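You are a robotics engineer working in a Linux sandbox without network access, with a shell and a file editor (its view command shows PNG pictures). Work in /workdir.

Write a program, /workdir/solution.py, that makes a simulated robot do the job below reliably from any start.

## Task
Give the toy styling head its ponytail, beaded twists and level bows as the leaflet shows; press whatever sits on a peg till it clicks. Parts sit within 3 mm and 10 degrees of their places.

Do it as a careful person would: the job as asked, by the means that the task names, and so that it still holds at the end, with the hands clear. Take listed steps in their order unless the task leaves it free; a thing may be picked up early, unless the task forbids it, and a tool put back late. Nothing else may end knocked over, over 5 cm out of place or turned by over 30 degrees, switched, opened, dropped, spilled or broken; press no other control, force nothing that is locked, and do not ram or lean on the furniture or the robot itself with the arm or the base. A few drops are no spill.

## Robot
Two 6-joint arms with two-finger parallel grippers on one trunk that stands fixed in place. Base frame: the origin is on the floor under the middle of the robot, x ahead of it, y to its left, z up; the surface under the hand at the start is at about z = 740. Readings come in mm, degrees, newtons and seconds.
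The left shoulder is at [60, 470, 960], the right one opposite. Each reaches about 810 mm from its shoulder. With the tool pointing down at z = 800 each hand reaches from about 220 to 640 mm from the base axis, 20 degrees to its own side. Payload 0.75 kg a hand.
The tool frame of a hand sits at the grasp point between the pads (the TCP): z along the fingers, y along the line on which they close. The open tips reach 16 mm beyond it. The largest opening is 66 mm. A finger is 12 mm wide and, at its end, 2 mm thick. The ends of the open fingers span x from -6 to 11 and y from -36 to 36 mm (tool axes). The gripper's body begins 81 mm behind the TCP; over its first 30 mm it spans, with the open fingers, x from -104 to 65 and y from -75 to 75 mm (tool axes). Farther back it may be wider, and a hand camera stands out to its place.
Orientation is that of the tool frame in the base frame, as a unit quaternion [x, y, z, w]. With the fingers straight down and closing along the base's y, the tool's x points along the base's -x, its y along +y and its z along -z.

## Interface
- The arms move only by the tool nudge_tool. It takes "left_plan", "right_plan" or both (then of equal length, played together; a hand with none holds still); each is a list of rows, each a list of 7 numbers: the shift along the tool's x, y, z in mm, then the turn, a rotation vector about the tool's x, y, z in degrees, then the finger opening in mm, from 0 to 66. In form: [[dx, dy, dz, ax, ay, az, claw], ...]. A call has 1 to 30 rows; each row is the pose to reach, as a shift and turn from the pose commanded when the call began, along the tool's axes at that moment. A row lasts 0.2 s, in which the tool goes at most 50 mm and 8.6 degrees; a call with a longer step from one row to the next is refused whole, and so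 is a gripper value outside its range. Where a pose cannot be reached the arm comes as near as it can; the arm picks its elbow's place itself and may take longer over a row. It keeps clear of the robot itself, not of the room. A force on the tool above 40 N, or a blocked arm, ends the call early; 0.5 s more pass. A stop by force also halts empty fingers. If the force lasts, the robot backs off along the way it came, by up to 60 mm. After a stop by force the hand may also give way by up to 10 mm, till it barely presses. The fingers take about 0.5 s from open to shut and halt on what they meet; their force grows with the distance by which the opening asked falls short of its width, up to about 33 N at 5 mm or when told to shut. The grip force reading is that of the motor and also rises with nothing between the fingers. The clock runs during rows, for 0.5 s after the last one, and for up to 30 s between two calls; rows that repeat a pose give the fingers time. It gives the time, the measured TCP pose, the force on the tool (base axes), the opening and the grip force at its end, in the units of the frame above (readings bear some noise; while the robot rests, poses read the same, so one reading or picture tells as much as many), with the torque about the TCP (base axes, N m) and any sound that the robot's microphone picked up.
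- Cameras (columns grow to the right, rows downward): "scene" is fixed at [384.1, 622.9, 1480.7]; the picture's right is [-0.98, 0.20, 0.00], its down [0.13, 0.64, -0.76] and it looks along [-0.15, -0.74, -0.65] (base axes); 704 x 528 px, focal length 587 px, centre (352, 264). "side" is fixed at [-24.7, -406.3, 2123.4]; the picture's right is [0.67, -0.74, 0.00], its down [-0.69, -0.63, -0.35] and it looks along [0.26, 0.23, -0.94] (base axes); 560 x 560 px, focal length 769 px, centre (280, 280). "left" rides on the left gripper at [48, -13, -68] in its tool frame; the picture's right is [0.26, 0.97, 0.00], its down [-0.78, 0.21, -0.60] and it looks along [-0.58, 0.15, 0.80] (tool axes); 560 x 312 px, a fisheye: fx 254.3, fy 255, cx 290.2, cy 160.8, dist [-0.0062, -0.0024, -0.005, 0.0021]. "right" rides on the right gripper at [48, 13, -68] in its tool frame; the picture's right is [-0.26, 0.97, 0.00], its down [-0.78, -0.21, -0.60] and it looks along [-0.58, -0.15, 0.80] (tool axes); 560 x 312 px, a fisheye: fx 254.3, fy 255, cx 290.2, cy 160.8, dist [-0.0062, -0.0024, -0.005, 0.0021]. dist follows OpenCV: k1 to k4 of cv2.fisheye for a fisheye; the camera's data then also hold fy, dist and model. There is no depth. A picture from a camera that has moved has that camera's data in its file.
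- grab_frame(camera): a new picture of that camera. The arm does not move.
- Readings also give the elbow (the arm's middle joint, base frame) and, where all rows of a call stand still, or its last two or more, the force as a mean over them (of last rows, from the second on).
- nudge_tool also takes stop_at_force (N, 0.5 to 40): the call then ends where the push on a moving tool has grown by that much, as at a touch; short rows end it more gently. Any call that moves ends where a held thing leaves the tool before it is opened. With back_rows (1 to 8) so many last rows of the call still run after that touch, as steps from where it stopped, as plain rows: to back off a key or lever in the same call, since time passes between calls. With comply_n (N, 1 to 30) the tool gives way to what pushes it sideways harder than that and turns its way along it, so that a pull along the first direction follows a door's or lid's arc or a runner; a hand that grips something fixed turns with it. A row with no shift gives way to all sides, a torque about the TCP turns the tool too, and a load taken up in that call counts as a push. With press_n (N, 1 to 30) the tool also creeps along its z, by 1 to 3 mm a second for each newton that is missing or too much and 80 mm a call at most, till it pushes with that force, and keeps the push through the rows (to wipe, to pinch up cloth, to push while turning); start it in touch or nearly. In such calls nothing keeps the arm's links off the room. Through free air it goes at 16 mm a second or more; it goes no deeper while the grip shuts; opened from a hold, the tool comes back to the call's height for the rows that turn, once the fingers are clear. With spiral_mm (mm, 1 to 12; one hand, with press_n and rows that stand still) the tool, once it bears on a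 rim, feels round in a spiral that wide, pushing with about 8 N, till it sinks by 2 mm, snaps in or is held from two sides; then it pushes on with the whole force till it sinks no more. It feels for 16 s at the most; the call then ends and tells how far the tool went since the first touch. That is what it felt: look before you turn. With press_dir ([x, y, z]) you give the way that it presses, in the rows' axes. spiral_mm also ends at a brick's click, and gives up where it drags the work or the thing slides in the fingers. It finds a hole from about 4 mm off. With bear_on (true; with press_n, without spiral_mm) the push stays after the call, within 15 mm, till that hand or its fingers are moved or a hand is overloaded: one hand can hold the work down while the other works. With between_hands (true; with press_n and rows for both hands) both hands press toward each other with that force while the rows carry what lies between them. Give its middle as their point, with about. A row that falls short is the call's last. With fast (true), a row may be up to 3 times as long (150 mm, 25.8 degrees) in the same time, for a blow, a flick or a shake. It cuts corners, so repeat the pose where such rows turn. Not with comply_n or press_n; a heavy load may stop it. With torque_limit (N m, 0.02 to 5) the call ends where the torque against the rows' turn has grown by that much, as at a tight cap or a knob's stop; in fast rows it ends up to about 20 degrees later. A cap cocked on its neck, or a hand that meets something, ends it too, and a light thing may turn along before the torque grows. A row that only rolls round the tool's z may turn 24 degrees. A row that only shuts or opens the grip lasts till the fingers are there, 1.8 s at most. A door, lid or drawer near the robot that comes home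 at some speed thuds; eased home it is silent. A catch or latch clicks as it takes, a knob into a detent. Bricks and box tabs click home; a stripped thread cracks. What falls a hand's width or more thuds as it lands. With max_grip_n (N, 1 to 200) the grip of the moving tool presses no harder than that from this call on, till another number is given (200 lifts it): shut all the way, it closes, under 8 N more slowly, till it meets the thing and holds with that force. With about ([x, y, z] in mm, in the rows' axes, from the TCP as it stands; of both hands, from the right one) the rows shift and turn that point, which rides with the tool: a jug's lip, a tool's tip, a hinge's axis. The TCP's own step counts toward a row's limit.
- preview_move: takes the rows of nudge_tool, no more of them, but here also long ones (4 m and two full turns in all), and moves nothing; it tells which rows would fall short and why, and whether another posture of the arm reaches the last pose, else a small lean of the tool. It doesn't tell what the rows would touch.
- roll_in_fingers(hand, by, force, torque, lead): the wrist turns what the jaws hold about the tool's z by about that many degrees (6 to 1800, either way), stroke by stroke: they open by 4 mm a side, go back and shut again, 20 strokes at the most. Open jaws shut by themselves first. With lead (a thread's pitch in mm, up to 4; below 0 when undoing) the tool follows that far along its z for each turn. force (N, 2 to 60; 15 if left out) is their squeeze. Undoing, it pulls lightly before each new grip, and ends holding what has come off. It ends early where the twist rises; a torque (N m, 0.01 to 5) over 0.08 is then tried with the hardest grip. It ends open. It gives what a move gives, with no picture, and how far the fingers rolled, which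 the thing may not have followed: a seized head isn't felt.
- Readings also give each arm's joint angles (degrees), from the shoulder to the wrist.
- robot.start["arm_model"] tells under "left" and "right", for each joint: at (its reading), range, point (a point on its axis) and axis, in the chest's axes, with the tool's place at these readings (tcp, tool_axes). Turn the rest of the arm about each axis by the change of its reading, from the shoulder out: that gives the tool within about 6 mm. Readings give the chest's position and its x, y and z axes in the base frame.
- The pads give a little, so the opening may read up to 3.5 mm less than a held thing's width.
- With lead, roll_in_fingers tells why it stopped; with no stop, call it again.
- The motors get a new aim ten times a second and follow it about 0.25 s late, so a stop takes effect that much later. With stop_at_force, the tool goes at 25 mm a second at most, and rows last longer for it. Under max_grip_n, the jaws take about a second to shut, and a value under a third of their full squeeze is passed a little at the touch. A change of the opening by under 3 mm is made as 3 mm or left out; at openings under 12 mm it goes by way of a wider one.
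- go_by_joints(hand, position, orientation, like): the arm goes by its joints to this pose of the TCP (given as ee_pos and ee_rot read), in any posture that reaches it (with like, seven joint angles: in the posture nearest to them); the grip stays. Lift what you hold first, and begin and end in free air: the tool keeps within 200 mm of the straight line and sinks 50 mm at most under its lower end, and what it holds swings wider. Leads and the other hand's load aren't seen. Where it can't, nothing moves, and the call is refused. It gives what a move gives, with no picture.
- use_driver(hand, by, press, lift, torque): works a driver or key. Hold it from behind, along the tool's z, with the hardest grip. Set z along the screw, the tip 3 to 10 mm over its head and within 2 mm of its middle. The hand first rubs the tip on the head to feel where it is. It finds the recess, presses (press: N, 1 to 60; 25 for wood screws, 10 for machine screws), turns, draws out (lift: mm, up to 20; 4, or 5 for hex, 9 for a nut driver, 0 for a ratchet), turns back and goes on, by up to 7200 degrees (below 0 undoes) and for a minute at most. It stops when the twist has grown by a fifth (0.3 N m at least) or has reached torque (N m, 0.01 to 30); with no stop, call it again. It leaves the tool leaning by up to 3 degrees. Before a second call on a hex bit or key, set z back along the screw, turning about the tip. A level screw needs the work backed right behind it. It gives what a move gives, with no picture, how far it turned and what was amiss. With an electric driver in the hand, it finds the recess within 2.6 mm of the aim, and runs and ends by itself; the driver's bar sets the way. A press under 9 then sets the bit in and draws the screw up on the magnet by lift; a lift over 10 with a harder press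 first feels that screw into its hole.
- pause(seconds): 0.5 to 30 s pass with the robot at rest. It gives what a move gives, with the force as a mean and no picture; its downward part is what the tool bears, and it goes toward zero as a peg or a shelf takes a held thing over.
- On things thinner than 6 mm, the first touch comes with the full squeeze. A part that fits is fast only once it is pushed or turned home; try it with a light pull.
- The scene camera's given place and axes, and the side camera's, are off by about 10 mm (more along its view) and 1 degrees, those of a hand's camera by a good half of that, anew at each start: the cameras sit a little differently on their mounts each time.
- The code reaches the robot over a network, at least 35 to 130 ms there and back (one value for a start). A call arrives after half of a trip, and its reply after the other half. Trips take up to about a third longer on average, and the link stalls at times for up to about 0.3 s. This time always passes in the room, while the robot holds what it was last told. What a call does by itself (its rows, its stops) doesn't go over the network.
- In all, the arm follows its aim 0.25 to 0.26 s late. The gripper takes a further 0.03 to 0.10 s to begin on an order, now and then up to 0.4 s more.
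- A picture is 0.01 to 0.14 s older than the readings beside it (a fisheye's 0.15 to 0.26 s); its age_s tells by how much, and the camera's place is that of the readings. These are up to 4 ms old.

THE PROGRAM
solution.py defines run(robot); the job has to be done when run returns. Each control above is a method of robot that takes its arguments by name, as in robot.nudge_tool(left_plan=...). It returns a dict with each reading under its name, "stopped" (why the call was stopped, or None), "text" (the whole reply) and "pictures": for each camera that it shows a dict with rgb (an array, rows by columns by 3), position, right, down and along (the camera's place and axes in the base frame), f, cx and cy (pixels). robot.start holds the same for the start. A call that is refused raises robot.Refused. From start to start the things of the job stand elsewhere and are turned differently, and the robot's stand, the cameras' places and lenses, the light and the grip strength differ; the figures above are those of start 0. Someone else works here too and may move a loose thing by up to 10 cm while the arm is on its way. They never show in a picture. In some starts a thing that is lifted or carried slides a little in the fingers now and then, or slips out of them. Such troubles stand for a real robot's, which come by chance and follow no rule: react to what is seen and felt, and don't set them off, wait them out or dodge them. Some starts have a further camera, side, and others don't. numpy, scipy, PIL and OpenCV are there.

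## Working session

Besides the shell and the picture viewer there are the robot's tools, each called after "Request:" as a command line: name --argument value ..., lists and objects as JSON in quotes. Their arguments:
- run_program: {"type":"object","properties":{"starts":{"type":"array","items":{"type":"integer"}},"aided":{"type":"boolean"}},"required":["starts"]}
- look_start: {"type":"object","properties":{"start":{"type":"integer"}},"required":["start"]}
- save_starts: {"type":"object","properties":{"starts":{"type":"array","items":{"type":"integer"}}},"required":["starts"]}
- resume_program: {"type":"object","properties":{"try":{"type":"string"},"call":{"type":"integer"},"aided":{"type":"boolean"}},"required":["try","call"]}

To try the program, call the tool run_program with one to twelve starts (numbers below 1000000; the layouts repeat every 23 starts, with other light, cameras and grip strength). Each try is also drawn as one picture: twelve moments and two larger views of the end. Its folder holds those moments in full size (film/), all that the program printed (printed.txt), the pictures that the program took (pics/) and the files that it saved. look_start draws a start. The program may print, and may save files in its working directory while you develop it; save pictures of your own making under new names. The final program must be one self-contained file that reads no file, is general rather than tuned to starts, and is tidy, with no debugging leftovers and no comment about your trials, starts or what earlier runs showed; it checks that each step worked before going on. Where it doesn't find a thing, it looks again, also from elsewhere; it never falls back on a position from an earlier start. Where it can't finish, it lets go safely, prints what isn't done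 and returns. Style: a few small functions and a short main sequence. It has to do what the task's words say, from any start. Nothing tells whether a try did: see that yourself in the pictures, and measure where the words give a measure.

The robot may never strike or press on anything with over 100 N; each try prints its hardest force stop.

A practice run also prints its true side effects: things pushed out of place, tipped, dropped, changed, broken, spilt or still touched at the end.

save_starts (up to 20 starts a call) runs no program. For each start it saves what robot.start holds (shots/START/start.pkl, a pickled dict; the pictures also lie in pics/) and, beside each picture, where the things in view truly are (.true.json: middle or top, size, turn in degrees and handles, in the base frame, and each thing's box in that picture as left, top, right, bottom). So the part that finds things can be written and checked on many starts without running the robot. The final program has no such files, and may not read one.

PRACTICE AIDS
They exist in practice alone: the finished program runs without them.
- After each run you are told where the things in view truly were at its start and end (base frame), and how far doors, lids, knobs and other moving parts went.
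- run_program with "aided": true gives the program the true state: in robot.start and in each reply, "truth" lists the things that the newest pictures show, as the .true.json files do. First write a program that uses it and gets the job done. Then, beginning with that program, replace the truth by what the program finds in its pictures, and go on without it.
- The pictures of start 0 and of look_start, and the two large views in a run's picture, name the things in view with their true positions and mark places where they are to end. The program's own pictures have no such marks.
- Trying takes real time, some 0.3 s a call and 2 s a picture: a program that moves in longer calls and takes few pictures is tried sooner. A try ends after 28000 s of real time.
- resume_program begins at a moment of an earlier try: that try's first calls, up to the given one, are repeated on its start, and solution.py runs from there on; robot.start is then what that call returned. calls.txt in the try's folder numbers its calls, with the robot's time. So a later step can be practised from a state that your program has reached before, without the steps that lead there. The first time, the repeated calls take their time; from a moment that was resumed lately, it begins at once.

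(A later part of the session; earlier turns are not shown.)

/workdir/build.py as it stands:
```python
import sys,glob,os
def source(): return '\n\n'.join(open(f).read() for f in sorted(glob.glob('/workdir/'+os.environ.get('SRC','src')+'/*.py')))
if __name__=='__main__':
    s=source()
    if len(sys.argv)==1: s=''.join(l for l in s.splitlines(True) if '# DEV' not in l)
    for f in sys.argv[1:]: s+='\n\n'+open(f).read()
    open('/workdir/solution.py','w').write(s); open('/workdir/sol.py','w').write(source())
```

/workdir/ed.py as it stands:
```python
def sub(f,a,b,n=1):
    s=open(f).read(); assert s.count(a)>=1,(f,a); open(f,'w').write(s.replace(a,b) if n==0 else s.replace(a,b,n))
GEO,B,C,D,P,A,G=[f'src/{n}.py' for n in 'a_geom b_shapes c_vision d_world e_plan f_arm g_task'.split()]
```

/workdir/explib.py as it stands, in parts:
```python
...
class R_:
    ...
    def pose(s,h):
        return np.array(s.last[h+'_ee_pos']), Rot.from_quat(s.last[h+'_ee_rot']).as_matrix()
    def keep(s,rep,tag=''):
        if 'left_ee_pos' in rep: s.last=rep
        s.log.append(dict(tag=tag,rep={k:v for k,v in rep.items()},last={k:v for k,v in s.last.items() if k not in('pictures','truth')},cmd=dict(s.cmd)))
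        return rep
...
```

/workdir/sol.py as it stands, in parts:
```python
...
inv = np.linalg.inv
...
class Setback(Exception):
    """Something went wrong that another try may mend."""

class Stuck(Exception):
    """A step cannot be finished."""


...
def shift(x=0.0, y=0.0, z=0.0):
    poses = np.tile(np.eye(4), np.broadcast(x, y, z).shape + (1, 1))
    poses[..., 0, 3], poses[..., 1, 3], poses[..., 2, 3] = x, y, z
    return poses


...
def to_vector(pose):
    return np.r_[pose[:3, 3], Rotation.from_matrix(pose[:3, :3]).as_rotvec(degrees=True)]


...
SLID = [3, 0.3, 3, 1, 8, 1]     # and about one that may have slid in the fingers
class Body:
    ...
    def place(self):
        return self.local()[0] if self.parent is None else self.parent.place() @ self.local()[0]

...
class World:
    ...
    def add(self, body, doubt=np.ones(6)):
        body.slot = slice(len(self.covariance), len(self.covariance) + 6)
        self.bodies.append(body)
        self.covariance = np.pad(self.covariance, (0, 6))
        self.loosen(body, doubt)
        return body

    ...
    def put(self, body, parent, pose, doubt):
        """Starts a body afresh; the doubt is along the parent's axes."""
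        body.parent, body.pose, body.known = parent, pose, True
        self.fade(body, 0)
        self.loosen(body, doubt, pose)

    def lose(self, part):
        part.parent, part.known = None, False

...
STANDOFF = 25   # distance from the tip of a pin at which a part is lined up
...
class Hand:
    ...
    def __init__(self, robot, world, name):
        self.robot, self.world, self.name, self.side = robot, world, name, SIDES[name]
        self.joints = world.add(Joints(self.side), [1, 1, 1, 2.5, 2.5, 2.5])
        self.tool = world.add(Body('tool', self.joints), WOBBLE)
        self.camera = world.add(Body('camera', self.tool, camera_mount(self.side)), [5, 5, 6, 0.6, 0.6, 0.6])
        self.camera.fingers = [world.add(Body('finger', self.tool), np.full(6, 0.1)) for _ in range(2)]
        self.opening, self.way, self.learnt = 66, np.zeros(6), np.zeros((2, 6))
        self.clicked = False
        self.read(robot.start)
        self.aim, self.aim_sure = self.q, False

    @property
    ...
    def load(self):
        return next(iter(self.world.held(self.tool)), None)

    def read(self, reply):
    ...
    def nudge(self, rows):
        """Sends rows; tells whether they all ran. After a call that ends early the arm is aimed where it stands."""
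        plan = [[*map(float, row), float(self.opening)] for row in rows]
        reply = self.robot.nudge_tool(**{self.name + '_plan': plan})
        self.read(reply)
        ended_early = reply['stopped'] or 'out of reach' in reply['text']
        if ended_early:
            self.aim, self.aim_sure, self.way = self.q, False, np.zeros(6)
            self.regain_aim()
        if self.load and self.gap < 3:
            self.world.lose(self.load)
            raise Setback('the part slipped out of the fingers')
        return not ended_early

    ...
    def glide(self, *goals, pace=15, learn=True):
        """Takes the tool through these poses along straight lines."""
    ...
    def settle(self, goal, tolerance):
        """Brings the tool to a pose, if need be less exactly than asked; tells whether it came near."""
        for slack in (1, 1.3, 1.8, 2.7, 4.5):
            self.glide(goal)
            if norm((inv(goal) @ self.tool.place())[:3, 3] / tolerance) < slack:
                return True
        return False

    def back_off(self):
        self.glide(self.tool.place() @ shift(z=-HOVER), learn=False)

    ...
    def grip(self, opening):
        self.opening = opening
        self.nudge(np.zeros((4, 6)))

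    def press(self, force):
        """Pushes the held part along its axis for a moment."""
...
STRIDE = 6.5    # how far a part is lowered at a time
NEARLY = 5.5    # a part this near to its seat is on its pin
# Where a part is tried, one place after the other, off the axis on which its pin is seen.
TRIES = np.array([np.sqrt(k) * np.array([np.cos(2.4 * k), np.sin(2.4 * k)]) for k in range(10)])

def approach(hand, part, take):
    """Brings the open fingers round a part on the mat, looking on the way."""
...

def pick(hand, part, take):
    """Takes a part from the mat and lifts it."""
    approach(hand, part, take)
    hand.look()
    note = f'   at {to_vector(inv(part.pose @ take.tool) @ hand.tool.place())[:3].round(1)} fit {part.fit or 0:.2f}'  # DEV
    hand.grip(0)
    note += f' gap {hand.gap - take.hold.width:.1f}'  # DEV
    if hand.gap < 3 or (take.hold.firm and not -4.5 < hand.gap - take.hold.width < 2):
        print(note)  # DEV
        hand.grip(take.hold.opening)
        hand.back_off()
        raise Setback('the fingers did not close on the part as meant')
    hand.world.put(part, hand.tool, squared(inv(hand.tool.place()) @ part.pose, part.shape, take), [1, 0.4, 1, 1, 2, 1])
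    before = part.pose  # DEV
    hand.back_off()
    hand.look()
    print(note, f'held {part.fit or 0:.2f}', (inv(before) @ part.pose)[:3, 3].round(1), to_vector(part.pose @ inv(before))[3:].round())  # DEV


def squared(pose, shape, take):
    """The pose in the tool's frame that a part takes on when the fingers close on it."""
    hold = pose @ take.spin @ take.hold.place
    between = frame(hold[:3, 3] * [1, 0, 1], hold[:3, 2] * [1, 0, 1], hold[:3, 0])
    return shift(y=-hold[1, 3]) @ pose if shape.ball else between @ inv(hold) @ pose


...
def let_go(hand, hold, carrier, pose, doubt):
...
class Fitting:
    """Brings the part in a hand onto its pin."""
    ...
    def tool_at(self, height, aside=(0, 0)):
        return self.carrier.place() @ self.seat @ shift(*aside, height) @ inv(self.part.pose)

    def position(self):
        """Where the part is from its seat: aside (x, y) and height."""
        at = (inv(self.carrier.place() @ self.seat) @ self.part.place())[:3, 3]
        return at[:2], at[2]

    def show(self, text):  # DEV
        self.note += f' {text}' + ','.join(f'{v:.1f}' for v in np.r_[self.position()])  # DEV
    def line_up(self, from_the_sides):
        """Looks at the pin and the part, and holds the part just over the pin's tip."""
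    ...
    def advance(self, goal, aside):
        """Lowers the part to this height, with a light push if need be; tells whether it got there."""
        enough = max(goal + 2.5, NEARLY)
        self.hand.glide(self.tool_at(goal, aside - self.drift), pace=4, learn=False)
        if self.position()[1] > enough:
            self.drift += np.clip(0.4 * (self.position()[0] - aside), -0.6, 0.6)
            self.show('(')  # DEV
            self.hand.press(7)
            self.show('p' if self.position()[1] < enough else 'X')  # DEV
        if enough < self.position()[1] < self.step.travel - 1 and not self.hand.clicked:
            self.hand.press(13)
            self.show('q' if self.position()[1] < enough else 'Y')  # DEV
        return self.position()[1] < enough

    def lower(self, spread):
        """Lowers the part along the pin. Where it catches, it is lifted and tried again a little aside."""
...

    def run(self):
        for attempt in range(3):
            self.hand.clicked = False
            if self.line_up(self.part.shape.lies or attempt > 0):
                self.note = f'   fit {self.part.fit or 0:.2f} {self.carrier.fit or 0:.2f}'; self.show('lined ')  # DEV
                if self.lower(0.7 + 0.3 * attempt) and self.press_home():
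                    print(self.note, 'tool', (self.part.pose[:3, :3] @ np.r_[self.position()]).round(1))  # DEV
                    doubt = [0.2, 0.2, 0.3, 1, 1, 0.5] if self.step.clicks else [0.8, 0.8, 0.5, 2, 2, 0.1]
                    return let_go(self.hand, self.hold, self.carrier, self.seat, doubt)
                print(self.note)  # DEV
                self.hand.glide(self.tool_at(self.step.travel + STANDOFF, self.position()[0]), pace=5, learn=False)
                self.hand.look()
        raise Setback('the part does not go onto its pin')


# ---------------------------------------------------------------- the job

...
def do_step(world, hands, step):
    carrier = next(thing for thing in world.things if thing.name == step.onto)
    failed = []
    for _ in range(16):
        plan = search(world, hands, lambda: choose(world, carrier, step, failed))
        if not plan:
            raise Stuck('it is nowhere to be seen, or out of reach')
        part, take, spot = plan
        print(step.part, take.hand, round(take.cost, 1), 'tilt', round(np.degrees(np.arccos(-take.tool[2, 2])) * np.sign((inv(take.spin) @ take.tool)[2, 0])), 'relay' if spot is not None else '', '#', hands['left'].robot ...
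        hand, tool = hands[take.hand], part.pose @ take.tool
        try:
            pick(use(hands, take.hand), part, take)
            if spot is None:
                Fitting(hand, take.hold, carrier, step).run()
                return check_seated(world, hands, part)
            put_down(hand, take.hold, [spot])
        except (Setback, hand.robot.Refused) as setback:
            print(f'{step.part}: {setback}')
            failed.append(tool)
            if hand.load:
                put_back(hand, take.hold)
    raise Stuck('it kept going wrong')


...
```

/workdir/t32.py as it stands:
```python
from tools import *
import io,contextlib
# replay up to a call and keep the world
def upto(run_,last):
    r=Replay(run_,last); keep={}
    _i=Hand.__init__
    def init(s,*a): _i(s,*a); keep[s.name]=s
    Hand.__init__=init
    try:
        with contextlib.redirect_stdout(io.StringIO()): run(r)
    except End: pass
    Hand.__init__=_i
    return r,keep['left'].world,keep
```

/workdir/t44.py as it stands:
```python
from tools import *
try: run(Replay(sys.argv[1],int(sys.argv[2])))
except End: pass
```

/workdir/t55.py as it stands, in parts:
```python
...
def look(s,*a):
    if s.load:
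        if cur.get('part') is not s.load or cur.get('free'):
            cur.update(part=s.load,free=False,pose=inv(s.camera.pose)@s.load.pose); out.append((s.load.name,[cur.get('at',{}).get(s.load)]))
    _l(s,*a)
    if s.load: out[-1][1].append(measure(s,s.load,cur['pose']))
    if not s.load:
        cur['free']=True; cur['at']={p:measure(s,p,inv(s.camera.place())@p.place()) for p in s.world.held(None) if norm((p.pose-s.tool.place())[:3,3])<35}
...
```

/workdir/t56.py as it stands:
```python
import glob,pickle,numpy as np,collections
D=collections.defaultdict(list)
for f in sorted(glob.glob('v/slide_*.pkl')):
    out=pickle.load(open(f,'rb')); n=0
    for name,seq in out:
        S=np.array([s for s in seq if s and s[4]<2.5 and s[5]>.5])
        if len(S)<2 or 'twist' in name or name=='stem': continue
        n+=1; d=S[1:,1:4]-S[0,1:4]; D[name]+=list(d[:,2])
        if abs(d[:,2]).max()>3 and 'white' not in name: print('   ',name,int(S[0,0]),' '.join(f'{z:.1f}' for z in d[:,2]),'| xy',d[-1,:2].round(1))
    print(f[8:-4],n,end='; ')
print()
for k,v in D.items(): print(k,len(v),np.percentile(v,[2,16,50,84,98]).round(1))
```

```bash
cd /workdir && grep -B3 -A3 "slipped" runs/015_start4/notes.txt runs/020_start52/notes.txt | cut -c1-260; cat > t57.py <<'E'
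import glob,pickle,re,numpy as np,collections
drops=[]
for d in sorted(glob.glob('runs/0[23]*')):
    try: L=pickle.load(open(d+'/log.pkl','rb'))
    except Exception: continue
    cur={}
    for i,(n,kw,r) in enumerate(L):
        if n!='nudge_tool' or 'refused' in r: continue
        (k,v),=[(k,v) for k,v in kw.items() if k.endswith('_plan')]; h=k[:-5]; g=r[h+'_finger_gap']
        if v[-1][-1]==0: cur.setdefault(h,[i,[]])[1].append(g)
        elif h in cur:
            j,G=cur.pop(h); drops.append((round(G[0]-min(G),1),d[5:],j,G[:3],G[-1]))
drops.sort(reverse=True); print(len(drops)); [print(x) for x in drops[:22]]
Y=collections.defaultdict(list)
for f in sorted(glob.glob('runs/0[23]*/notes.txt')):
    for l in open(f):
        m=re.match(r'([a-z ]+) (left|right) ',l)
        if m and l[0]!=' ': name=m[1].split()[-1]
        if l.startswith('   fit'):
            Y[name]+=[float(x) for x in re.findall(r'Y[-\d.]+,[-\d.]+,([-\d.]+)',l)]
            if 'tool' not in l: print('failed attempt',f[5:-10],name,'down' in l,[float(x) for x in re.findall(r'X[-\d.]+,[-\d.]+,([-\d.]+)',l)])
for k,v in Y.items(): print(k,sorted(v))
E
python3 t57.py | cut -c1-330; python3 t56.py | grep -v " -[345]\.[0-9]" | cut -c1-250
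```

```text
runs/015_start4/notes.txt-# 111 nudge None right hand out of reach, approached as far as the arm can: row 2 (row 2: the arm would meet the robot's body; short by 7.0 mm and 1.0 degrees)
runs/015_start4/notes.txt-   at [ 8.8 -8.3  5.5] fit 1.00 gap -3.9 held 1.00 [-0.6  0.8  0.1] [0. 1. 0.]
runs/015_start4/notes.txt-# 118 nudge  the held thing left the tool heard: thud
runs/015_start4/notes.txt:scrunchie: the part slipped out of the fingers
runs/015_start4/notes.txt-Not done: scrunchie, ring, puff, pink twist, blue twist, white bead, white bead, purple bead, purple bead, pink bobble, blue bobble, bow, bow. The scrunchie: it is nowhere to be seen.
--
runs/020_start52/notes.txt-# 176 nudge None left hand out of reach, approached as far as the arm can: row 1 (row 1: the arm would meet the robot's body; short by 6.0 mm and 1.0 degrees)
runs/020_start52/notes.txt-   fit 0.63 0.97 lined 0.4,-0.1,10.8 (5.4,-0.4,9.7 X5.5,-0.0,9.8 (2.9,1.2,9.5 X2.9,1.4,9.4 (2.1,0.3,7.4 p1.3,0.9,5.2 down 1.2,0.4,3.0 34N(24) 0.3,0.6,1.0
runs/020_start52/notes.txt-# 178 nudge  the held thing left the tool
runs/020_start52/notes.txt:pink twist: the part slipped out of the fingers
runs/020_start52/notes.txt-Not done: pink twist, blue twist, white bead, white bead, purple bead, purple bead, pink bobble, blue bobble, bow, bow. The pink twist: it is nowhere to be seen, or out of reach.
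848
(2.5, '025_start252230', 449, [23.1, 23.1, 23.1], 20.6)
(2.5, '020_start42', 152, [50.4, 50.4, 50.4], 47.9)
(1.5, '025_start948991', 316, [22.9, 22.9, 22.3], 21.7)
(1.0, '023_start72', 84, [42.9, 42.9, 41.9], 41.9)
(0.9, '023_start26', 231, [20.1, 20.1, 19.8], 19.2)
(0.8, '032_start775507', 111, [32.4, 32.4, 31.6], 31.6)
(0.8, '020_start41', 373, [20.2, 20.2, 19.8], 19.4)
(0.7, '032_start961677', 445, [14.6, 14.3, 14.3], 13.9)
(0.7, '032_start824968', 130, [52.1, 52.1, 52.1], 51.4)
(0.7, '032_start70316', 128, [32.4, 32.4, 32.4], 31.7)
(0.7, '023_start72', 35, [41.3, 41.3, 40.6], 40.6)
(0.6, '034_start700995', 271, [19.8, 19.8, 19.2], 19.2)
(0.6, '031_start948991', 347, [22.9, 22.9, 22.3], 22.3)
(0.6, '031_start948991', 321, [19.8, 19.8, 19.2], 19.2)
(0.6, '031_start948991', 259, [19.8, 19.8, 19.2], 19.2)
(0.6, '025_start948991', 462, [22.6, 22.6, 22.0], 22.3)
(0.6, '023_start49', 85, [42.7, 42.7, 42.7], 42.1)
(0.6, '023_start26', 99, [42.6, 42.6, 42.0], 42.0)
(0.6, '022_start51', 369, [19.9, 19.9, 19.3], 19.3)
(0.6, '022_start51', 185, [18.8, 18.2, 18.2], 18.2)
(0.6, '022_start51', 155, [50.7, 50.7, 50.4], 50.4)
(0.6, '022_start49', 96, [42.7, 42.7, 42.7], 42.1)
failed attempt 020_start41 bobble True []
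failed attempt 020_start41 bobble False [6.5, 6.4, 11.0, 10.6, 10.1, 7.0, 9.6, 9.7, 8.4, 9.8]
failed attempt 020_start52 twist True [9.8, 9.4]
failed attempt 020_start60 stem True [13.0, 9.7, 15.9, 5.7, 12.3]
failed attempt 020_start60 stem True []
failed attempt 020_start60 stem True []
failed attempt 022_start26 bobble True [6.8, 11.8, 9.8, 9.2, 9.7, 9.4]
failed attempt 022_start26 bobble True [9.7]
failed attempt 022_start26 bobble True [10.1]
failed attempt 023_start26 twist True []
failed attempt 023_start26 twist True []
failed attempt 023_start26 twist True []
failed attempt 025_start252230 bobble True [6.4]
failed attempt 025_start948991 bobble True [11.2]
failed attempt 025_start948991 bobble True [10.7, 9.0, 9.3, 8.4, 8.8, 9.1]
failed attempt 025_start948991 bobble True [7.2, 6.3, 6.9]
failed attempt 025_start948991 bobble True [11.7, 9.2]
failed attempt 025_start948991 bobble True [8.5]
failed attempt 025_start948991 bobble True [9.0, 9.4, 9.0, 9.2]
failed attempt 030_start1006 bobble True []
failed attempt 031_start948991 bobble True [10.4]
failed attempt 032_start970958 bobble True [10.4, 5.5]
stem []
scrunchie []
ring []
puff []
twist [5.7, 6.1, 6.2, 6.2, 6.3, 6.3, 6.3, 6.4, 6.4, 6.6, 6.7]
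bead [19.0, 19.0, 19.1, 19.3, 19.6, 19.7, 20.0, 34.0, 35.0, 35.1, 35.7, 36.0, 36.2]
bobble [6.2, 6.6, 6.8]
bow []
32_775507 9; 
scrunchie 36 [-1.  -0.6 -0.3  0.3  1.4]
ring 36 [-3.6 -0.8 -0.3  0.2  0.6]
puff 36 [-1.  -0.6 -0.3  0.   0.2]
purple bead 72 [-4.7 -2.8 -1.6 -0.3  1.6]
pink bobble 36 [-4.1 -2.9 -2.4 -0.1  1.3]
blue bobble 47 [-4.4 -2.9 -1.4  0.9  2.1]
bow 80 [-2.3 -1.6 -0.2  0.7  1.2]
```

```bash
cd /workdir && pkill -f t55.py; python3 - <<'E'
from ed import *
sub(GEO,'''class Stuck(Exception):''','''class Slip(Setback):
    """A part has left the fingers."""


class Stuck(Exception):''')
sub(A,"""        if self.load and self.gap < 3:
            self.world.lose(self.load)
            raise Setback('the part slipped out of the fingers')
""","""        if self.load and self.gap < self.gripped - 3.5:
            self.world.lose(self.load)
            self.grip(min(self.gripped + 12, 66))   # the fingers may have closed on something else
            raise Slip('the part slipped out of the fingers')
""")
sub(A,"""        self.nudge(np.zeros((4, 6)))
""","""        self.nudge(np.zeros((4, 6)))
        self.gripped = self.gap
""")
sub(A,"""        self.clicked = False
        self.read(robot.start)
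        self.aim, self.aim_sure = self.q, False
""","""        self.clicked = False
        self.read(robot.start)
        self.aim, self.aim_sure, self.gripped = self.q, False, self.gap
""")
s=open(G).read()
a=s.index('def pick('); b=s.index('    hand.world.put(part, hand.tool, squared')
s=s[:a]+'''def close_on(hand, hold):
    hand.grip(0)
    if hand.gap < 4 or (hold.firm and not -4.5 < hand.gap - hold.width < 2):
        print('   gap', hand.gap)  # DEV
        hand.grip(hold.opening)
        hand.back_off()
        raise Setback('the fingers did not close on the part as meant')


def pick(hand, part, take):
    """Takes a part from the mat and lifts it."""
    approach(hand, part, take)
    hand.look()
    note = f'   at {to_vector(inv(part.pose @ take.tool) @ hand.tool.place())[:3].round(1)} fit {part.fit or 0:.2f}'  # DEV
    close_on(hand, take.hold)
    note += f' gap {hand.gap - take.hold.width:.1f}'  # DEV
'''+s[b:]
a=s.index('    def run(self):'); b=s.index('# ---------------------------------------------------------------- the job')
s=s[:a]+'''    def bring_home(self, spread):
        """Tells whether the part got home. One that slips out on the way is felt for at its seat."""
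        hand, held = self.hand, self.part.pose
        try:
            return self.lower(spread) and self.press_home()
        except Slip:
            self.note += ' SLIP'  # DEV
            hand.settle(self.carrier.place() @ self.seat @ shift(z=1) @ inv(held), 1.5)
            close_on(hand, self.hold)
            hand.world.put(self.part, hand.tool, held, SLID)
            return self.press_home()

    def run(self, failures):
        """After earlier failures the pin is also looked at from the sides, and sought more widely."""
        self.hand.clicked = False
        if not any(self.line_up(self.part.shape.lies or failures + attempt > 0) for attempt in range(3)):
            raise Setback('the part cannot be lined up with its pin')
        self.note = f'   fit {self.part.fit or 0:.2f} {self.carrier.fit or 0:.2f}'; self.show('lined ')  # DEV
        if not self.bring_home(0.7 + 0.2 * min(failures, 3)):
            print(self.note)  # DEV
            self.hand.glide(self.tool_at(self.step.travel + STANDOFF, self.position()[0]), pace=5, learn=False)
            self.hand.look()
            raise Setback('the part does not go onto its pin')
        print(self.note, 'tool', (self.part.pose[:3, :3] @ np.r_[self.position()]).round(1))  # DEV
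        doubt = [0.2, 0.2, 0.3, 1, 1, 0.5] if self.step.clicks else [0.8, 0.8, 0.5, 2, 2, 0.1]
        let_go(self.hand, self.hold, self.carrier, self.seat, doubt)


'''+s[b:]
open(G,'w').write(s)
sub(G,"carrier, step).run()","carrier, step).run(len(failed))")
sub(G,"""            self.show('q' if self.position()[1] < enough else 'Y')  # DEV
""","""            self.show('q' if self.position()[1] < enough else 'Y')  # DEV
        if enough < self.position()[1] < SMOOTH and not self.step.clicks:    # it has slid on in the fingers
            self.part.pose = self.part.pose @ shift(z=-self.position()[1])
""")
sub(G,"""NEARLY = 5.5    # a part this near to its seat is on its pin
""","""NEARLY = 5.5    # a part this near to its seat is on its pin
SMOOTH = 14     # this near to its seat, nothing but the seat can stop a threaded part
""")
E
cat > dev2.py <<'E'
# imitated troubles, by the start's light: slides (grip higher than believed) or slips on the pin
_pick, _close, _advance, _home = pick, close_on, Fitting.advance, Fitting.press_home
_done = set()
def _mode(hand): return MODE if MODE is not None else int(hand.robot.start['left_ee_pos'][0] * 10) % 2
def pick(hand, part, take):
    if _mode(hand) != 0 or part in _done or not take.hold.firm: return _pick(hand, part, take)
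    _done.add(part); print('   IMITATED SLIDE')
    approach(hand, part, take); hand.look()
    believed = squared(inv(hand.tool.place()) @ part.pose, part.shape, take); z = hand.tool.place()[2, 3]
    hand.settle(shift(z=5) @ hand.tool.place(), 1.2); print('   by', round(hand.tool.place()[2, 3] - z, 1))
    close_on(hand, take.hold)
    hand.world.put(part, hand.tool, believed, [1, 0.4, 1, 1, 2, 1]); hand.back_off(); hand.look()
def _slip(s):
    h = s.hand; _done.add(s.part); print('   IMITATED SLIP at', round(s.position()[1], 1)); g = h.gripped
    h.opening = s.hold.opening; h.nudge(np.zeros((4, 6)))
    h.glide(h.tool.place() @ shift(z=-28) if s.step.clicks else s.tool_at(s.position()[1] + 10), learn=False)
    h.opening = 0; h.nudge(np.zeros((4, 6)))
def advance(s, goal, aside):
    if _mode(s.hand) == 1 and s.part not in _done and not s.step.clicks and s.position()[1] < 15: _slip(s)
    return _advance(s, goal, aside)
def press_home(s):
    if _mode(s.hand) == 1 and s.part not in _done and s.step.clicks and s.part.name != 'puff': _slip(s)
    return _home(s)
Fitting.advance, Fitting.press_home = advance, press_home
E
echo "MODE=0" > m0.py; echo "MODE=1" > m1.py; python3 t44.py 32:824968 150 | tail -4; python3 build.py dev.py dev2.py m0.py
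```

```text
   fit 0.94 0.00 lined 0.4,1.6,10.7 (-1.7,0.5,8.4 p0.2,-0.1,2.4 down -0.8,0.1,2.5 20N(21) -0.1,-0.5,-0.0 tool [ 0.1 -0.5  0.1]
   left 1.00 0.57 [-0.   0.   0.  -0.1 -0.7 -0. ]
pink twist left 3.4 tilt 75  # 150
replay ends at 151 nudge_tool
```

Request:
run_program --starts '[896074,824968,426451,635016]'

```text
start 896074: the program ran to its end; ended at 971 s after 603 calls; force stops 0; side effects: none; picture: runs/037_start896074/film.png
truly, at the start (base frame, mm): pink toy scrunchie middle [359.0, -239.0, 747.0], turned -165.0 degrees; yellow ponytail ring middle [296.0, 87.0, 746.0], turned 143.0 degrees; white hair bead middle [301.0, 15.0, 748.0], turned -169.0 degrees; purple hair bead middle [312.0, -68.0, 748.0], turned -11.0 degrees; white hair bead middle [254.0, -54.0, 748.0], turned 27.0 degrees; purple hair bead middle [533.0, -103.0, 748.0], turned 93.0 degrees; ponytail stem middle [507.0, -160.0, 751.0], turned -132.0 degrees; curly hair puff middle [456.0, -286.0, 763.0], turned 19.0 degrees; pink banded hair twist middle [502.0, 112.0, 750.0], turned 99.0 degrees; pink ball bobble middle [467.0, 194.0, 751.0], turned -88.0 degrees; blue banded hair twist middle [394.0, -160.0, 750.0], turned -40.0 degrees; blue ball bobble middle [406.0, 70.0, 751.0], turned 120.0 degrees; green toy bow middle [612.0, 82.0, 748.0], turned -2.0 degrees; green toy bow middle [299.0, -179.0, 748.0], turned -68.0 degrees
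truly, at the end (base frame, mm): pink toy scrunchie middle [429.0, -51.0, 916.0], turned 16.0 degrees; yellow ponytail ring middle [428.0, -52.0, 930.0], turned -96.0 degrees; white hair bead middle [439.0, -114.0, 899.0], turned -37.0 degrees; purple hair bead middle [442.0, 23.0, 909.0], turned 115.0 degrees; white hair bead middle [439.0, 12.0, 899.0], turned -169.0 degrees; purple hair bead middle [441.0, -125.0, 909.0], turned -56.0 degrees; ponytail stem middle [428.0, -51.0, 928.0], turned 90.0 degrees; curly hair puff middle [428.0, -51.0, 968.0], turned 140.0 degrees; pink banded hair twist middle [440.0, 15.0, 903.0], turned 180.0 degrees; pink ball bobble middle [444.0, 39.0, 924.0], turned 126.0 degrees; blue banded hair twist middle [440.0, -117.0, 903.0], turned -15.0 degrees; blue ball bobble middle [444.0, -141.0, 924.0], turned 105.0 degrees; green toy bow middle [380.0, -84.0, 879.0], turned 128.0 degrees; green toy bow middle [380.0, -18.0, 879.0], turned 52.0 degrees; floral chest drawer middle [398.0, 547.0, 780.0], turned -87.0 degrees; grooved mirror post middle [503.0, 522.0, 790.0], turned 90.0 degrees
calls 603 real 936 cpu 89

start 824968: the program ran to its end; ended at 2166 s after 1243 calls; force stops 0; side effects: none; picture: runs/037_start824968/film.png
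truly, at the start (base frame, mm): pink toy scrunchie middle [265.0, -75.0, 747.0], turned 134.0 degrees; yellow ponytail ring middle [309.0, 221.0, 746.0], turned -120.0 degrees; white hair bead middle [505.0, -223.0, 748.0], turned -169.0 degrees; purple hair bead middle [308.0, 109.0, 748.0], turned -87.0 degrees; white hair bead middle [488.0, 135.0, 748.0], turned 52.0 degrees; purple hair bead middle [307.0, -272.0, 748.0], turned 114.0 degrees; ponytail stem middle [431.0, 189.0, 751.0], turned -155.0 degrees; curly hair puff middle [408.0, -154.0, 763.0], turned -121.0 degrees; pink banded hair twist middle [578.0, 273.0, 750.0], turned 33.0 degrees; pink ball bobble middle [279.0, 156.0, 751.0], turned 15.0 degrees; blue banded hair twist middle [337.0, 81.0, 750.0], turned 144.0 degrees; blue ball bobble middle [557.0, -88.0, 751.0], turned -94.0 degrees; green toy bow middle [365.0, 200.0, 748.0], turned -104.0 degrees; green toy bow middle [438.0, -243.0, 748.0], turned -25.0 degrees
truly, at the end (base frame, mm): pink toy scrunchie middle [428.0, 0.0, 916.0], turned 103.0 degrees; yellow ponytail ring middle [429.0, -1.0, 930.0], turned 14.0 degrees; white hair bead middle [439.0, -64.0, 899.0], turned -4.0 degrees; purple hair bead middle [441.0, 73.0, 909.0], turned -54.0 degrees; white hair bead middle [439.0, 62.0, 899.0], turned -149.0 degrees; purple hair bead middle [441.0, -75.0, 909.0], turned 175.0 degrees; ponytail stem middle [428.0, -1.0, 928.0], turned -12.0 degrees; curly hair puff middle [428.0, -1.0, 968.0], turned 163.0 degrees; pink banded hair twist middle [440.0, 65.0, 903.0], turned -179.0 degrees; pink ball bobble middle [289.0, -23.0, 751.0], turned 151.0 degrees; blue banded hair twist middle [440.0, -67.0, 903.0], turned -168.0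 degrees; blue ball bobble middle [580.0, -107.0, 751.0], turned -69.0 degrees; green toy bow middle [365.0, 200.0, 748.0], turned -104.0 degrees; green toy bow middle [438.0, -243.0, 748.0], turned -25.0 degrees; white round brick middle [288.0, -561.0, 752.0], turned 84.0 degrees; floral chest drawer middle [398.0, 597.0, 780.0], turned -87.0 degrees
Not done: pink bobble, blue bobble, bow, bow. The pink bobble: it kept going wrong. calls 1243 real 2235 cpu 113

start 426451: the program ran to its end; ended at 857 s after 538 calls; force stops 0; side effects: none; picture: runs/037_start426451/film.png
truly, at the start (base frame, mm): pink toy scrunchie middle [315.0, -325.0, 747.0], turned -86.0 degrees; yellow ponytail ring middle [361.0, -155.0, 746.0], turned 100.0 degrees; white hair bead middle [541.0, 28.0, 748.0], turned 120.0 degrees; purple hair bead middle [479.0, 253.0, 748.0], turned 85.0 degrees; white hair bead middle [388.0, 131.0, 748.0], turned -54.0 degrees; purple hair bead middle [300.0, -239.0, 748.0], turned 152.0 degrees; ponytail stem middle [362.0, 243.0, 751.0], turned 148.0 degrees; curly hair puff middle [322.0, -23.0, 763.0], turned -102.0 degrees; pink banded hair twist middle [557.0, 184.0, 750.0], turned 94.0 degrees; pink ball bobble middle [410.0, 70.0, 751.0], turned -102.0 degrees; blue banded hair twist middle [498.0, -163.0, 750.0], turned -9.0 degrees; blue ball bobble middle [338.0, -101.0, 751.0], turned 151.0 degrees; green toy bow middle [498.0, 89.0, 748.0], turned -101.0 degrees; green toy bow middle [511.0, -228.0, 748.0], turned 114.0 degrees; grooved mirror post middle [503.0, 522.0, 790.0], turned 90.0 degrees; floral chest drawer middle [398.0, 547.0, 780.0], turned -87.0 degrees
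truly, at the end (base frame, mm): pink toy scrunchie middle [428.0, -50.0, 916.0], turned 158.0 degrees; yellow ponytail ring middle [428.0, -50.0, 930.0], turned 70.0 degrees; white hair bead middle [440.0, -114.0, 899.0], turned -57.0 degrees; purple hair bead middle [441.0, 23.0, 909.0], turned -44.0 degrees; white hair bead middle [439.0, 12.0, 899.0], turned -46.0 degrees; purple hair bead middle [442.0, -125.0, 909.0], turned -150.0 degrees; ponytail stem middle [428.0, -51.0, 928.0], turned 76.0 degrees; curly hair puff middle [428.0, -51.0, 968.0], turned -40.0 degrees; pink banded hair twist middle [440.0, 15.0, 903.0], turned 170.0 degrees; pink ball bobble middle [444.0, 39.0, 924.0], turned 60.0 degrees; blue banded hair twist middle [440.0, -117.0, 903.0], turned 180.0 degrees; blue ball bobble middle [444.0, -141.0, 924.0], turned -10.0 degrees; green toy bow middle [380.0, -18.0, 879.0], turned 52.0 degrees; green toy bow middle [380.0, -84.0, 879.0], turned -52.0 degrees; floral chest drawer middle [398.0, 547.0, 780.0], turned -87.0 degrees; gold drawer knob middle [303.0, 567.0, 749.0], turned -90.0 degrees
calls 538 real 808 cpu 67

start 635016: the program ran to its end; ended at 847 s after 540 calls; force stops 0; side effects: none; picture: runs/037_start635016/film.png
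truly, at the start (base frame, mm): pink toy scrunchie middle [308.0, -275.0, 747.0], turned 100.0 degrees; yellow ponytail ring middle [261.0, -18.0, 746.0], turned 153.0 degrees; white hair bead middle [552.0, -201.0, 748.0], turned 171.0 degrees; purple hair bead middle [296.0, 40.0, 748.0], turned -74.0 degrees; white hair bead middle [498.0, -200.0, 748.0], turned 146.0 degrees; purple hair bead middle [304.0, -109.0, 748.0], turned -65.0 degrees; ponytail stem middle [523.0, 100.0, 751.0], turned 143.0 degrees; curly hair puff middle [406.0, -327.0, 763.0], turned 130.0 degrees; pink banded hair twist middle [527.0, -266.0, 750.0], turned 101.0 degrees; pink ball bobble middle [561.0, 166.0, 751.0], turned -109.0 degrees; blue banded hair twist middle [529.0, -387.0, 750.0], turned 11.0 degrees; blue ball bobble middle [340.0, -180.0, 751.0], turned -169.0 degrees; green toy bow middle [384.0, -234.0, 748.0], turned -77.0 degrees; green toy bow middle [322.0, -345.0, 748.0], turned -128.0 degrees; leaflet middle [687.0, -226.0, 873.0], turned -90.0 degrees
truly, at the end (base frame, mm): pink toy scrunchie middle [428.0, -100.0, 916.0], turned 8.0 degrees; yellow ponytail ring middle [428.0, -100.0, 930.0], turned 139.0 degrees; white hair bead middle [439.0, -164.0, 899.0], turned -3.0 degrees; purple hair bead middle [441.0, -27.0, 909.0], turned 141.0 degrees; white hair bead middle [440.0, -38.0, 899.0], turned 35.0 degrees; purple hair bead middle [441.0, -175.0, 909.0], turned -124.0 degrees; ponytail stem middle [428.0, -101.0, 928.0], turned 90.0 degrees; curly hair puff middle [428.0, -101.0, 968.0], turned 40.0 degrees; pink banded hair twist middle [440.0, -35.0, 903.0], turned 170.0 degrees; pink ball bobble middle [444.0, -11.0, 924.0], turned -84.0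 degrees; blue banded hair twist middle [440.0, -167.0, 903.0], turned 176.0 degrees; blue ball bobble middle [444.0, -191.0, 924.0], turned -17.0 degrees; green toy bow middle [380.0, -134.0, 879.0], turned -52.0 degrees; green toy bow middle [380.0, -68.0, 879.0], turned -128.0 degrees; floral chest drawer middle [398.0, 497.0, 780.0], turned -87.0 degrees; gold drawer knob middle [303.0, 517.0, 749.0], turned -90.0 degrees
calls 540 real 811 cpu 64
```

```bash
cd /workdir && for d in runs/037_*; do echo "== $d"; grep -E "^#|: the|: some|: there|Not done" $d/notes.txt | cut -c1-120 | uniq -c; done; grep -v "IMITATED\|left [01]\.[0-9][0-9] \|^   at" runs/037_start896074/notes.txt | sed -E 's/([(XYpq])-?[0-9.]+,-?[0-9.]+,/\1/g' | cut -c1-210; echo; sed -n '/^pink bobble/,$p' runs/037_start824968/notes.txt | grep -v "IMITATED\|left [01]\.[0-9][0-9] " | sed -E 's/([(XYpq])-?[0-9.]+,-?[0-9.]+,/\1/g' | cut -c1-210 | head -22
```

```text
== runs/037_start426451
      1 bow: the part does not go onto its pin
== runs/037_start635016
      1 blue bobble: the part does not go onto its pin
== runs/037_start824968
      1 # 397 nudge  the held thing left the tool heard: thud
      1 pink bobble: the fingers did not close on the part as meant
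     13 pink bobble: the part does not go onto its pin
      1 pink bobble: the part is no longer where it was
      1 Not done: pink bobble, blue bobble, bow, bow. The pink bobble: it kept going wrong.
== runs/037_start896074
      1 blue twist: the part is no longer where it was
      1 white bead: the fingers did not close on the part as meant
      1 white bead: the part is no longer where it was
      1 blue bobble: the part does not go onto its pin
easel [ 142. -114.] missing []
stem right 1.2 tilt 90  # 18
   by 4.9
   fit 0.67 1.00 lined -1.3,0.1,11.2 down -0.1,0.4,1.7 20N(22) -0.2,-0.2,0.5 tool [-0.2  0.2 -0.5]
scrunchie right 0.4 tilt 28  # 50
   by 5.2
   fit 0.97 0.00 lined -0.9,0.7,44.6 (5.7 X5.6 Y5.7 down -0.6,-0.3,-0.3 tool [ 0.7 -0.   0.5]
ring left 1.4 tilt 36  # 84
   by 4.7
   fit 1.00 0.00 lined -0.5,0.2,31.9 down -0.1,0.3,4.5 tool [ 3.1  0.6 -3.4]
puff right 0.3 tilt 28  # 112
   by 5.1
   fit 0.86 0.00 lined 0.3,-0.3,10.8 (10.7 p3.9 down -0.3,-0.2,3.8 20N(20) -1.1,0.4,3.2 tool [ 1.   0.6 -2.6]
pink twist left 1.9 tilt 60  # 140
   by 4.2
   fit 0.75 0.94 lined 0.1,0.0,11.4 (10.3 X10.3 (8.9 p6.5 down -1.2,0.2,2.5 20N(16) -2.0,-0.2,0.9 tool [ 0.  -0.2 -2.4]
blue twist right 1.9 tilt 50  # 176
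blue twist: the part is no longer where it was
blue twist right 1.4 tilt 50  # 182
   rethink 0.74 0.75 -0.18 !
   fit 0.66 0.55 lined 0.1,0.0,11.2 down -1.1,-1.1,2.4 15N(15) -1.7,-0.6,2.3 tool [ 0.2  0.5 -1.9]
white bead left 0.4 tilt 28  # 211
   by 4.2
   fit 1.00 0.00 lined -0.3,-1.1,44.2 down -1.1,-0.1,5.2 tool [ 3.   0.6 -4.5]
white bead right 0.8 tilt 10  # 243
   by 6.0
   gap 0.0
white bead: the fingers did not close on the part as meant
white bead right 1.1 tilt 10  # 258
white bead: the part is no longer where it was
white bead right 0.7 tilt 10  # 260
   fit 1.00 0.97 lined 0.3,-0.2,44.2 (36.1 p30.5 down -0.6,0.3,3.1 tool [ 1.7 -0.2 -2.9]
purple bead left 0.6 tilt 20  # 293
   by 4.3
   fit 1.00 0.00 lined 0.2,-0.6,29.4 (22.7 X21.7 q14.5 down -0.5,-1.1,4.6 tool [ 2.3  0.8 -4.2]
purple bead right 2.0 tilt 36  # 324
   by 4.9
   fit 1.00 0.00 lined 0.3,0.7,29.5 (6.1 X6.1 Y6.2 down -0.1,-0.7,-0.3 tool [-0.5  0.2 -0.8]
pink bobble left 0.2 tilt 28  # 353
   by 4.9
   fit 1.00 0.00 lined 0.4,-0.2,11.7 (5.8 p4.9 down -0.4,0.2,4.9 tool [ 2.6 -0.  -4.5]
blue bobble left 4.1 tilt 20 relay # 379
   by 6.7
blue bobble right 1.1 tilt 0  # 400
   fit 1.00 0.93 lined -0.2,0.8,12.2 (12.1 X12.2 (9.6 X9.6 (10.1 X10.3 (9.4 X9.4 (9.1 X9.2 (9.8 X10.1 (7.7 X7.8 (8.3 X8.5 (9.3 X9.4 (6.9 X6.9 q3.4 down -2.6,-0.3,3.0 34N(28) -2.0,-0.5,3.4
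blue bobble: the part does not go onto its pin
blue bobble right 0.2 tilt 28  # 468
   fit 0.98 0.00 lined 1.3,-0.7,11.3 (11.4 X11.5 down -0.5,-0.1,2.4 20N(22) -0.4,-1.0,1.9 tool [ 0.7  0.8 -0.8]
bow right 5.1 tilt 0 relay # 500
   by 4.6
bow left 1.5 tilt 20  # 519
   fit 0.99 0.54 lined -0.2,1.4,10.9 down -0.0,0.0,2.3 tool [ 0.9  0.1 -2.2]
bow left 20.0 tilt -38 relay # 542
bow left 7.4 tilt 10 relay # 558
   by 4.4
bow right 2.2 tilt 28  # 579
   fit 1.00 0.57 lined -0.3,0.8,10.9 down 0.1,-0.3,2.7 tool [ 1.6  0.1 -2.4]

pink bobble left 0.1 tilt 28  # 371
   by 5.2
# 397 nudge  the held thing left the tool heard: thud
   gap 4.5
pink bobble: the fingers did not close on the part as meant
pink bobble right 3.5 tilt 10 relay # 430
   at [-0.6 -0.9 -0.5] fit 0.99 gap -3.4 held 0.88 [-0.1 -0.1  0.9] [0. 0. 0.]
pink bobble left 0.6 tilt 28  # 448
   at [-1.2 -0.4  0.8] fit 1.00 gap -0.6 held 1.00 [-0.  -0.   0.6] [ 0. -0.  0.]
   fit 1.00 0.00 lined 0.5,-0.9,11.6 (11.6 X11.7 (9.6 X9.8 (9.3 X9.5 (9.2 X9.4 (9.2 X9.3 (9.1 X9.4 (9.2 X9.6 (9.0 X9.2 (9.2 X9.4 (9.0 X9.2
pink bobble: the part does not go onto its pin
pink bobble left 0.2 tilt 28  # 510
   at [-0.5 -1.3  0.2] fit 1.00 gap -1.2 held 1.00 [0.4 0.3 0.8] [0. 0. 0.]
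   fit 1.00 0.00 lined -1.4,-0.3,11.8 (11.8 X11.9 (9.7 X9.7 (9.9 X10.0 (9.5 X9.7 (9.5 X9.6 (9.0 X9.3 (9.6 X9.7 (9.0 X9.3 (9.4 X9.4 (9.2 X9.3
pink bobble: the part does not go onto its pin
pink bobble left 0.2 tilt 20  # 570
   at [-0.6  0.  -0.4] fit 1.00 gap -1.2 held 1.00 [0.3 0.9 1.2] [0. 1. 0.]
   fit 0.94 0.00 lined -0.2,0.6,11.3 (11.4 X11.6 (9.7 X9.8 (9.2 X9.3 (9.3 X9.5 (9.1 X9.4 (8.8 X9.0 (8.8 X8.9 (9.2 X9.4 (8.6 X8.8 (9.5 p9.1 (8.4 X8.4
pink bobble: the part does not go onto its pin
pink bobble left 0.2 tilt 28  # 635
   at [ 0.1  0.4 -0.1] fit 0.86 gap -1.6 held 0.81 [-0.3 -0.4  0.8] [ 1. -0.  0.]
   fit 1.00 0.00 lined -0.0,-1.7,12.3 (12.3 X12.6 (8.8 X9.1 (9.4 X9.7 (9.2 X9.4 (9.6 X9.5 (9.3 X9.5 (8.9 X9.2 (8.5 X8.2 (9.3 X9.4 (8.5 X8.7
```

```bash
cd /workdir && python3 build.py dev.py dev2.py m1.py
```

```text
(no output)
```

Request:
run_program --starts '[896074,426451]'

```text
start 896074: the program ran to its end; ended at 908 s after 545 calls; force stops 0; side effects: none; picture: runs/038_start896074/film.png
truly, at the start (base frame, mm): pink toy scrunchie middle [359.0, -239.0, 747.0], turned -165.0 degrees; yellow ponytail ring middle [296.0, 87.0, 746.0], turned 143.0 degrees; white hair bead middle [301.0, 15.0, 748.0], turned -169.0 degrees; purple hair bead middle [312.0, -68.0, 748.0], turned -11.0 degrees; white hair bead middle [254.0, -54.0, 748.0], turned 27.0 degrees; purple hair bead middle [533.0, -103.0, 748.0], turned 93.0 degrees; ponytail stem middle [507.0, -160.0, 751.0], turned -132.0 degrees; curly hair puff middle [456.0, -286.0, 763.0], turned 19.0 degrees; pink banded hair twist middle [502.0, 112.0, 750.0], turned 99.0 degrees; pink ball bobble middle [467.0, 194.0, 751.0], turned -88.0 degrees; blue banded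 hair twist middle [394.0, -160.0, 750.0], turned -40.0 degrees; blue ball bobble middle [406.0, 70.0, 751.0], turned 120.0 degrees; green toy bow middle [612.0, 82.0, 748.0], turned -2.0 degrees; green toy bow middle [299.0, -179.0, 748.0], turned -68.0 degrees
truly, at the end (base frame, mm): pink toy scrunchie middle [428.0, -51.0, 916.0], turned 19.0 degrees; yellow ponytail ring middle [429.0, -51.0, 930.0], turned 82.0 degrees; white hair bead middle [439.0, 12.0, 899.0], turned 4.0 degrees; purple hair bead middle [442.0, 23.0, 909.0], turned 101.0 degrees; white hair bead middle [439.0, -114.0, 899.0], turned 164.0 degrees; purple hair bead middle [441.0, -125.0, 909.0], turned -71.0 degrees; ponytail stem middle [428.0, -51.0, 928.0], turned -67.0 degrees; curly hair puff middle [428.0, -51.0, 968.0], turned 140.0 degrees; pink banded hair twist middle [440.0, 15.0, 903.0], turned 170.0 degrees; pink ball bobble middle [444.0, 39.0, 924.0], turned 128.0 degrees; blue banded hair twist middle [440.0, -117.0, 903.0], turned -120.0 degrees; blue ball bobble middle [444.0, -141.0, 924.0], turned 101.0 degrees; green toy bow middle [380.0, -84.0, 879.0], turned 128.0 degrees; green toy bow middle [380.0, -18.0, 879.0], turned 52.0 degrees; floral chest drawer middle [398.0, 547.0, 780.0], turned -87.0 degrees; grooved mirror post middle [503.0, 522.0, 790.0], turned 90.0 degrees
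calls 545 real 770 cpu 92

start 426451: the program ran to its end; ended at 851 s after 519 calls; force stops 0; side effects: none; picture: runs/038_start426451/film.png
truly, at the start (base frame, mm): pink toy scrunchie middle [315.0, -325.0, 747.0], turned -86.0 degrees; yellow ponytail ring middle [361.0, -155.0, 746.0], turned 100.0 degrees; white hair bead middle [541.0, 28.0, 748.0], turned 120.0 degrees; purple hair bead middle [479.0, 253.0, 748.0], turned 85.0 degrees; white hair bead middle [388.0, 131.0, 748.0], turned -54.0 degrees; purple hair bead middle [300.0, -239.0, 748.0], turned 152.0 degrees; ponytail stem middle [362.0, 243.0, 751.0], turned 148.0 degrees; curly hair puff middle [322.0, -23.0, 763.0], turned -102.0 degrees; pink banded hair twist middle [557.0, 184.0, 750.0], turned 94.0 degrees; pink ball bobble middle [410.0, 70.0, 751.0], turned -102.0 degrees; blue banded hair twist middle [498.0, -163.0, 750.0], turned -9.0 degrees; blue ball bobble middle [338.0, -101.0, 751.0], turned 151.0 degrees; green toy bow middle [498.0, 89.0, 748.0], turned -101.0 degrees; green toy bow middle [511.0, -228.0, 748.0], turned 114.0 degrees; grooved mirror post middle [503.0, 522.0, 790.0], turned 90.0 degrees; floral chest drawer middle [398.0, 547.0, 780.0], turned -87.0 degrees
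truly, at the end (base frame, mm): pink toy scrunchie middle [427.0, -50.0, 916.0], turned 156.0 degrees; yellow ponytail ring middle [429.0, -51.0, 930.0], turned -4.0 degrees; white hair bead middle [439.0, -114.0, 899.0], turned -5.0 degrees; purple hair bead middle [441.0, 23.0, 909.0], turned -58.0 degrees; white hair bead middle [439.0, 12.0, 899.0], turned -55.0 degrees; purple hair bead middle [441.0, -125.0, 909.0], turned -149.0 degrees; ponytail stem middle [428.0, -51.0, 928.0], turned 2.0 degrees; curly hair puff middle [428.0, -51.0, 968.0], turned -41.0 degrees; pink banded hair twist middle [440.0, 15.0, 903.0], turned 169.0 degrees; pink ball bobble middle [444.0, 39.0, 924.0], turned 82.0 degrees; blue banded hair twist middle [440.0, -117.0, 903.0], turned -171.0 degrees; blue ball bobble middle [444.0, -141.0, 924.0], turned -8.0 degrees; green toy bow middle [380.0, -18.0, 879.0], turned 52.0 degrees; green toy bow middle [380.0, -84.0, 879.0], turned -52.0 degrees; floral chest drawer middle [398.0, 547.0, 780.0], turned -87.0 degrees; gold drawer knob middle [303.0, 567.0, 749.0], turned -90.0 degrees
calls 519 real 727 cpu 69
```

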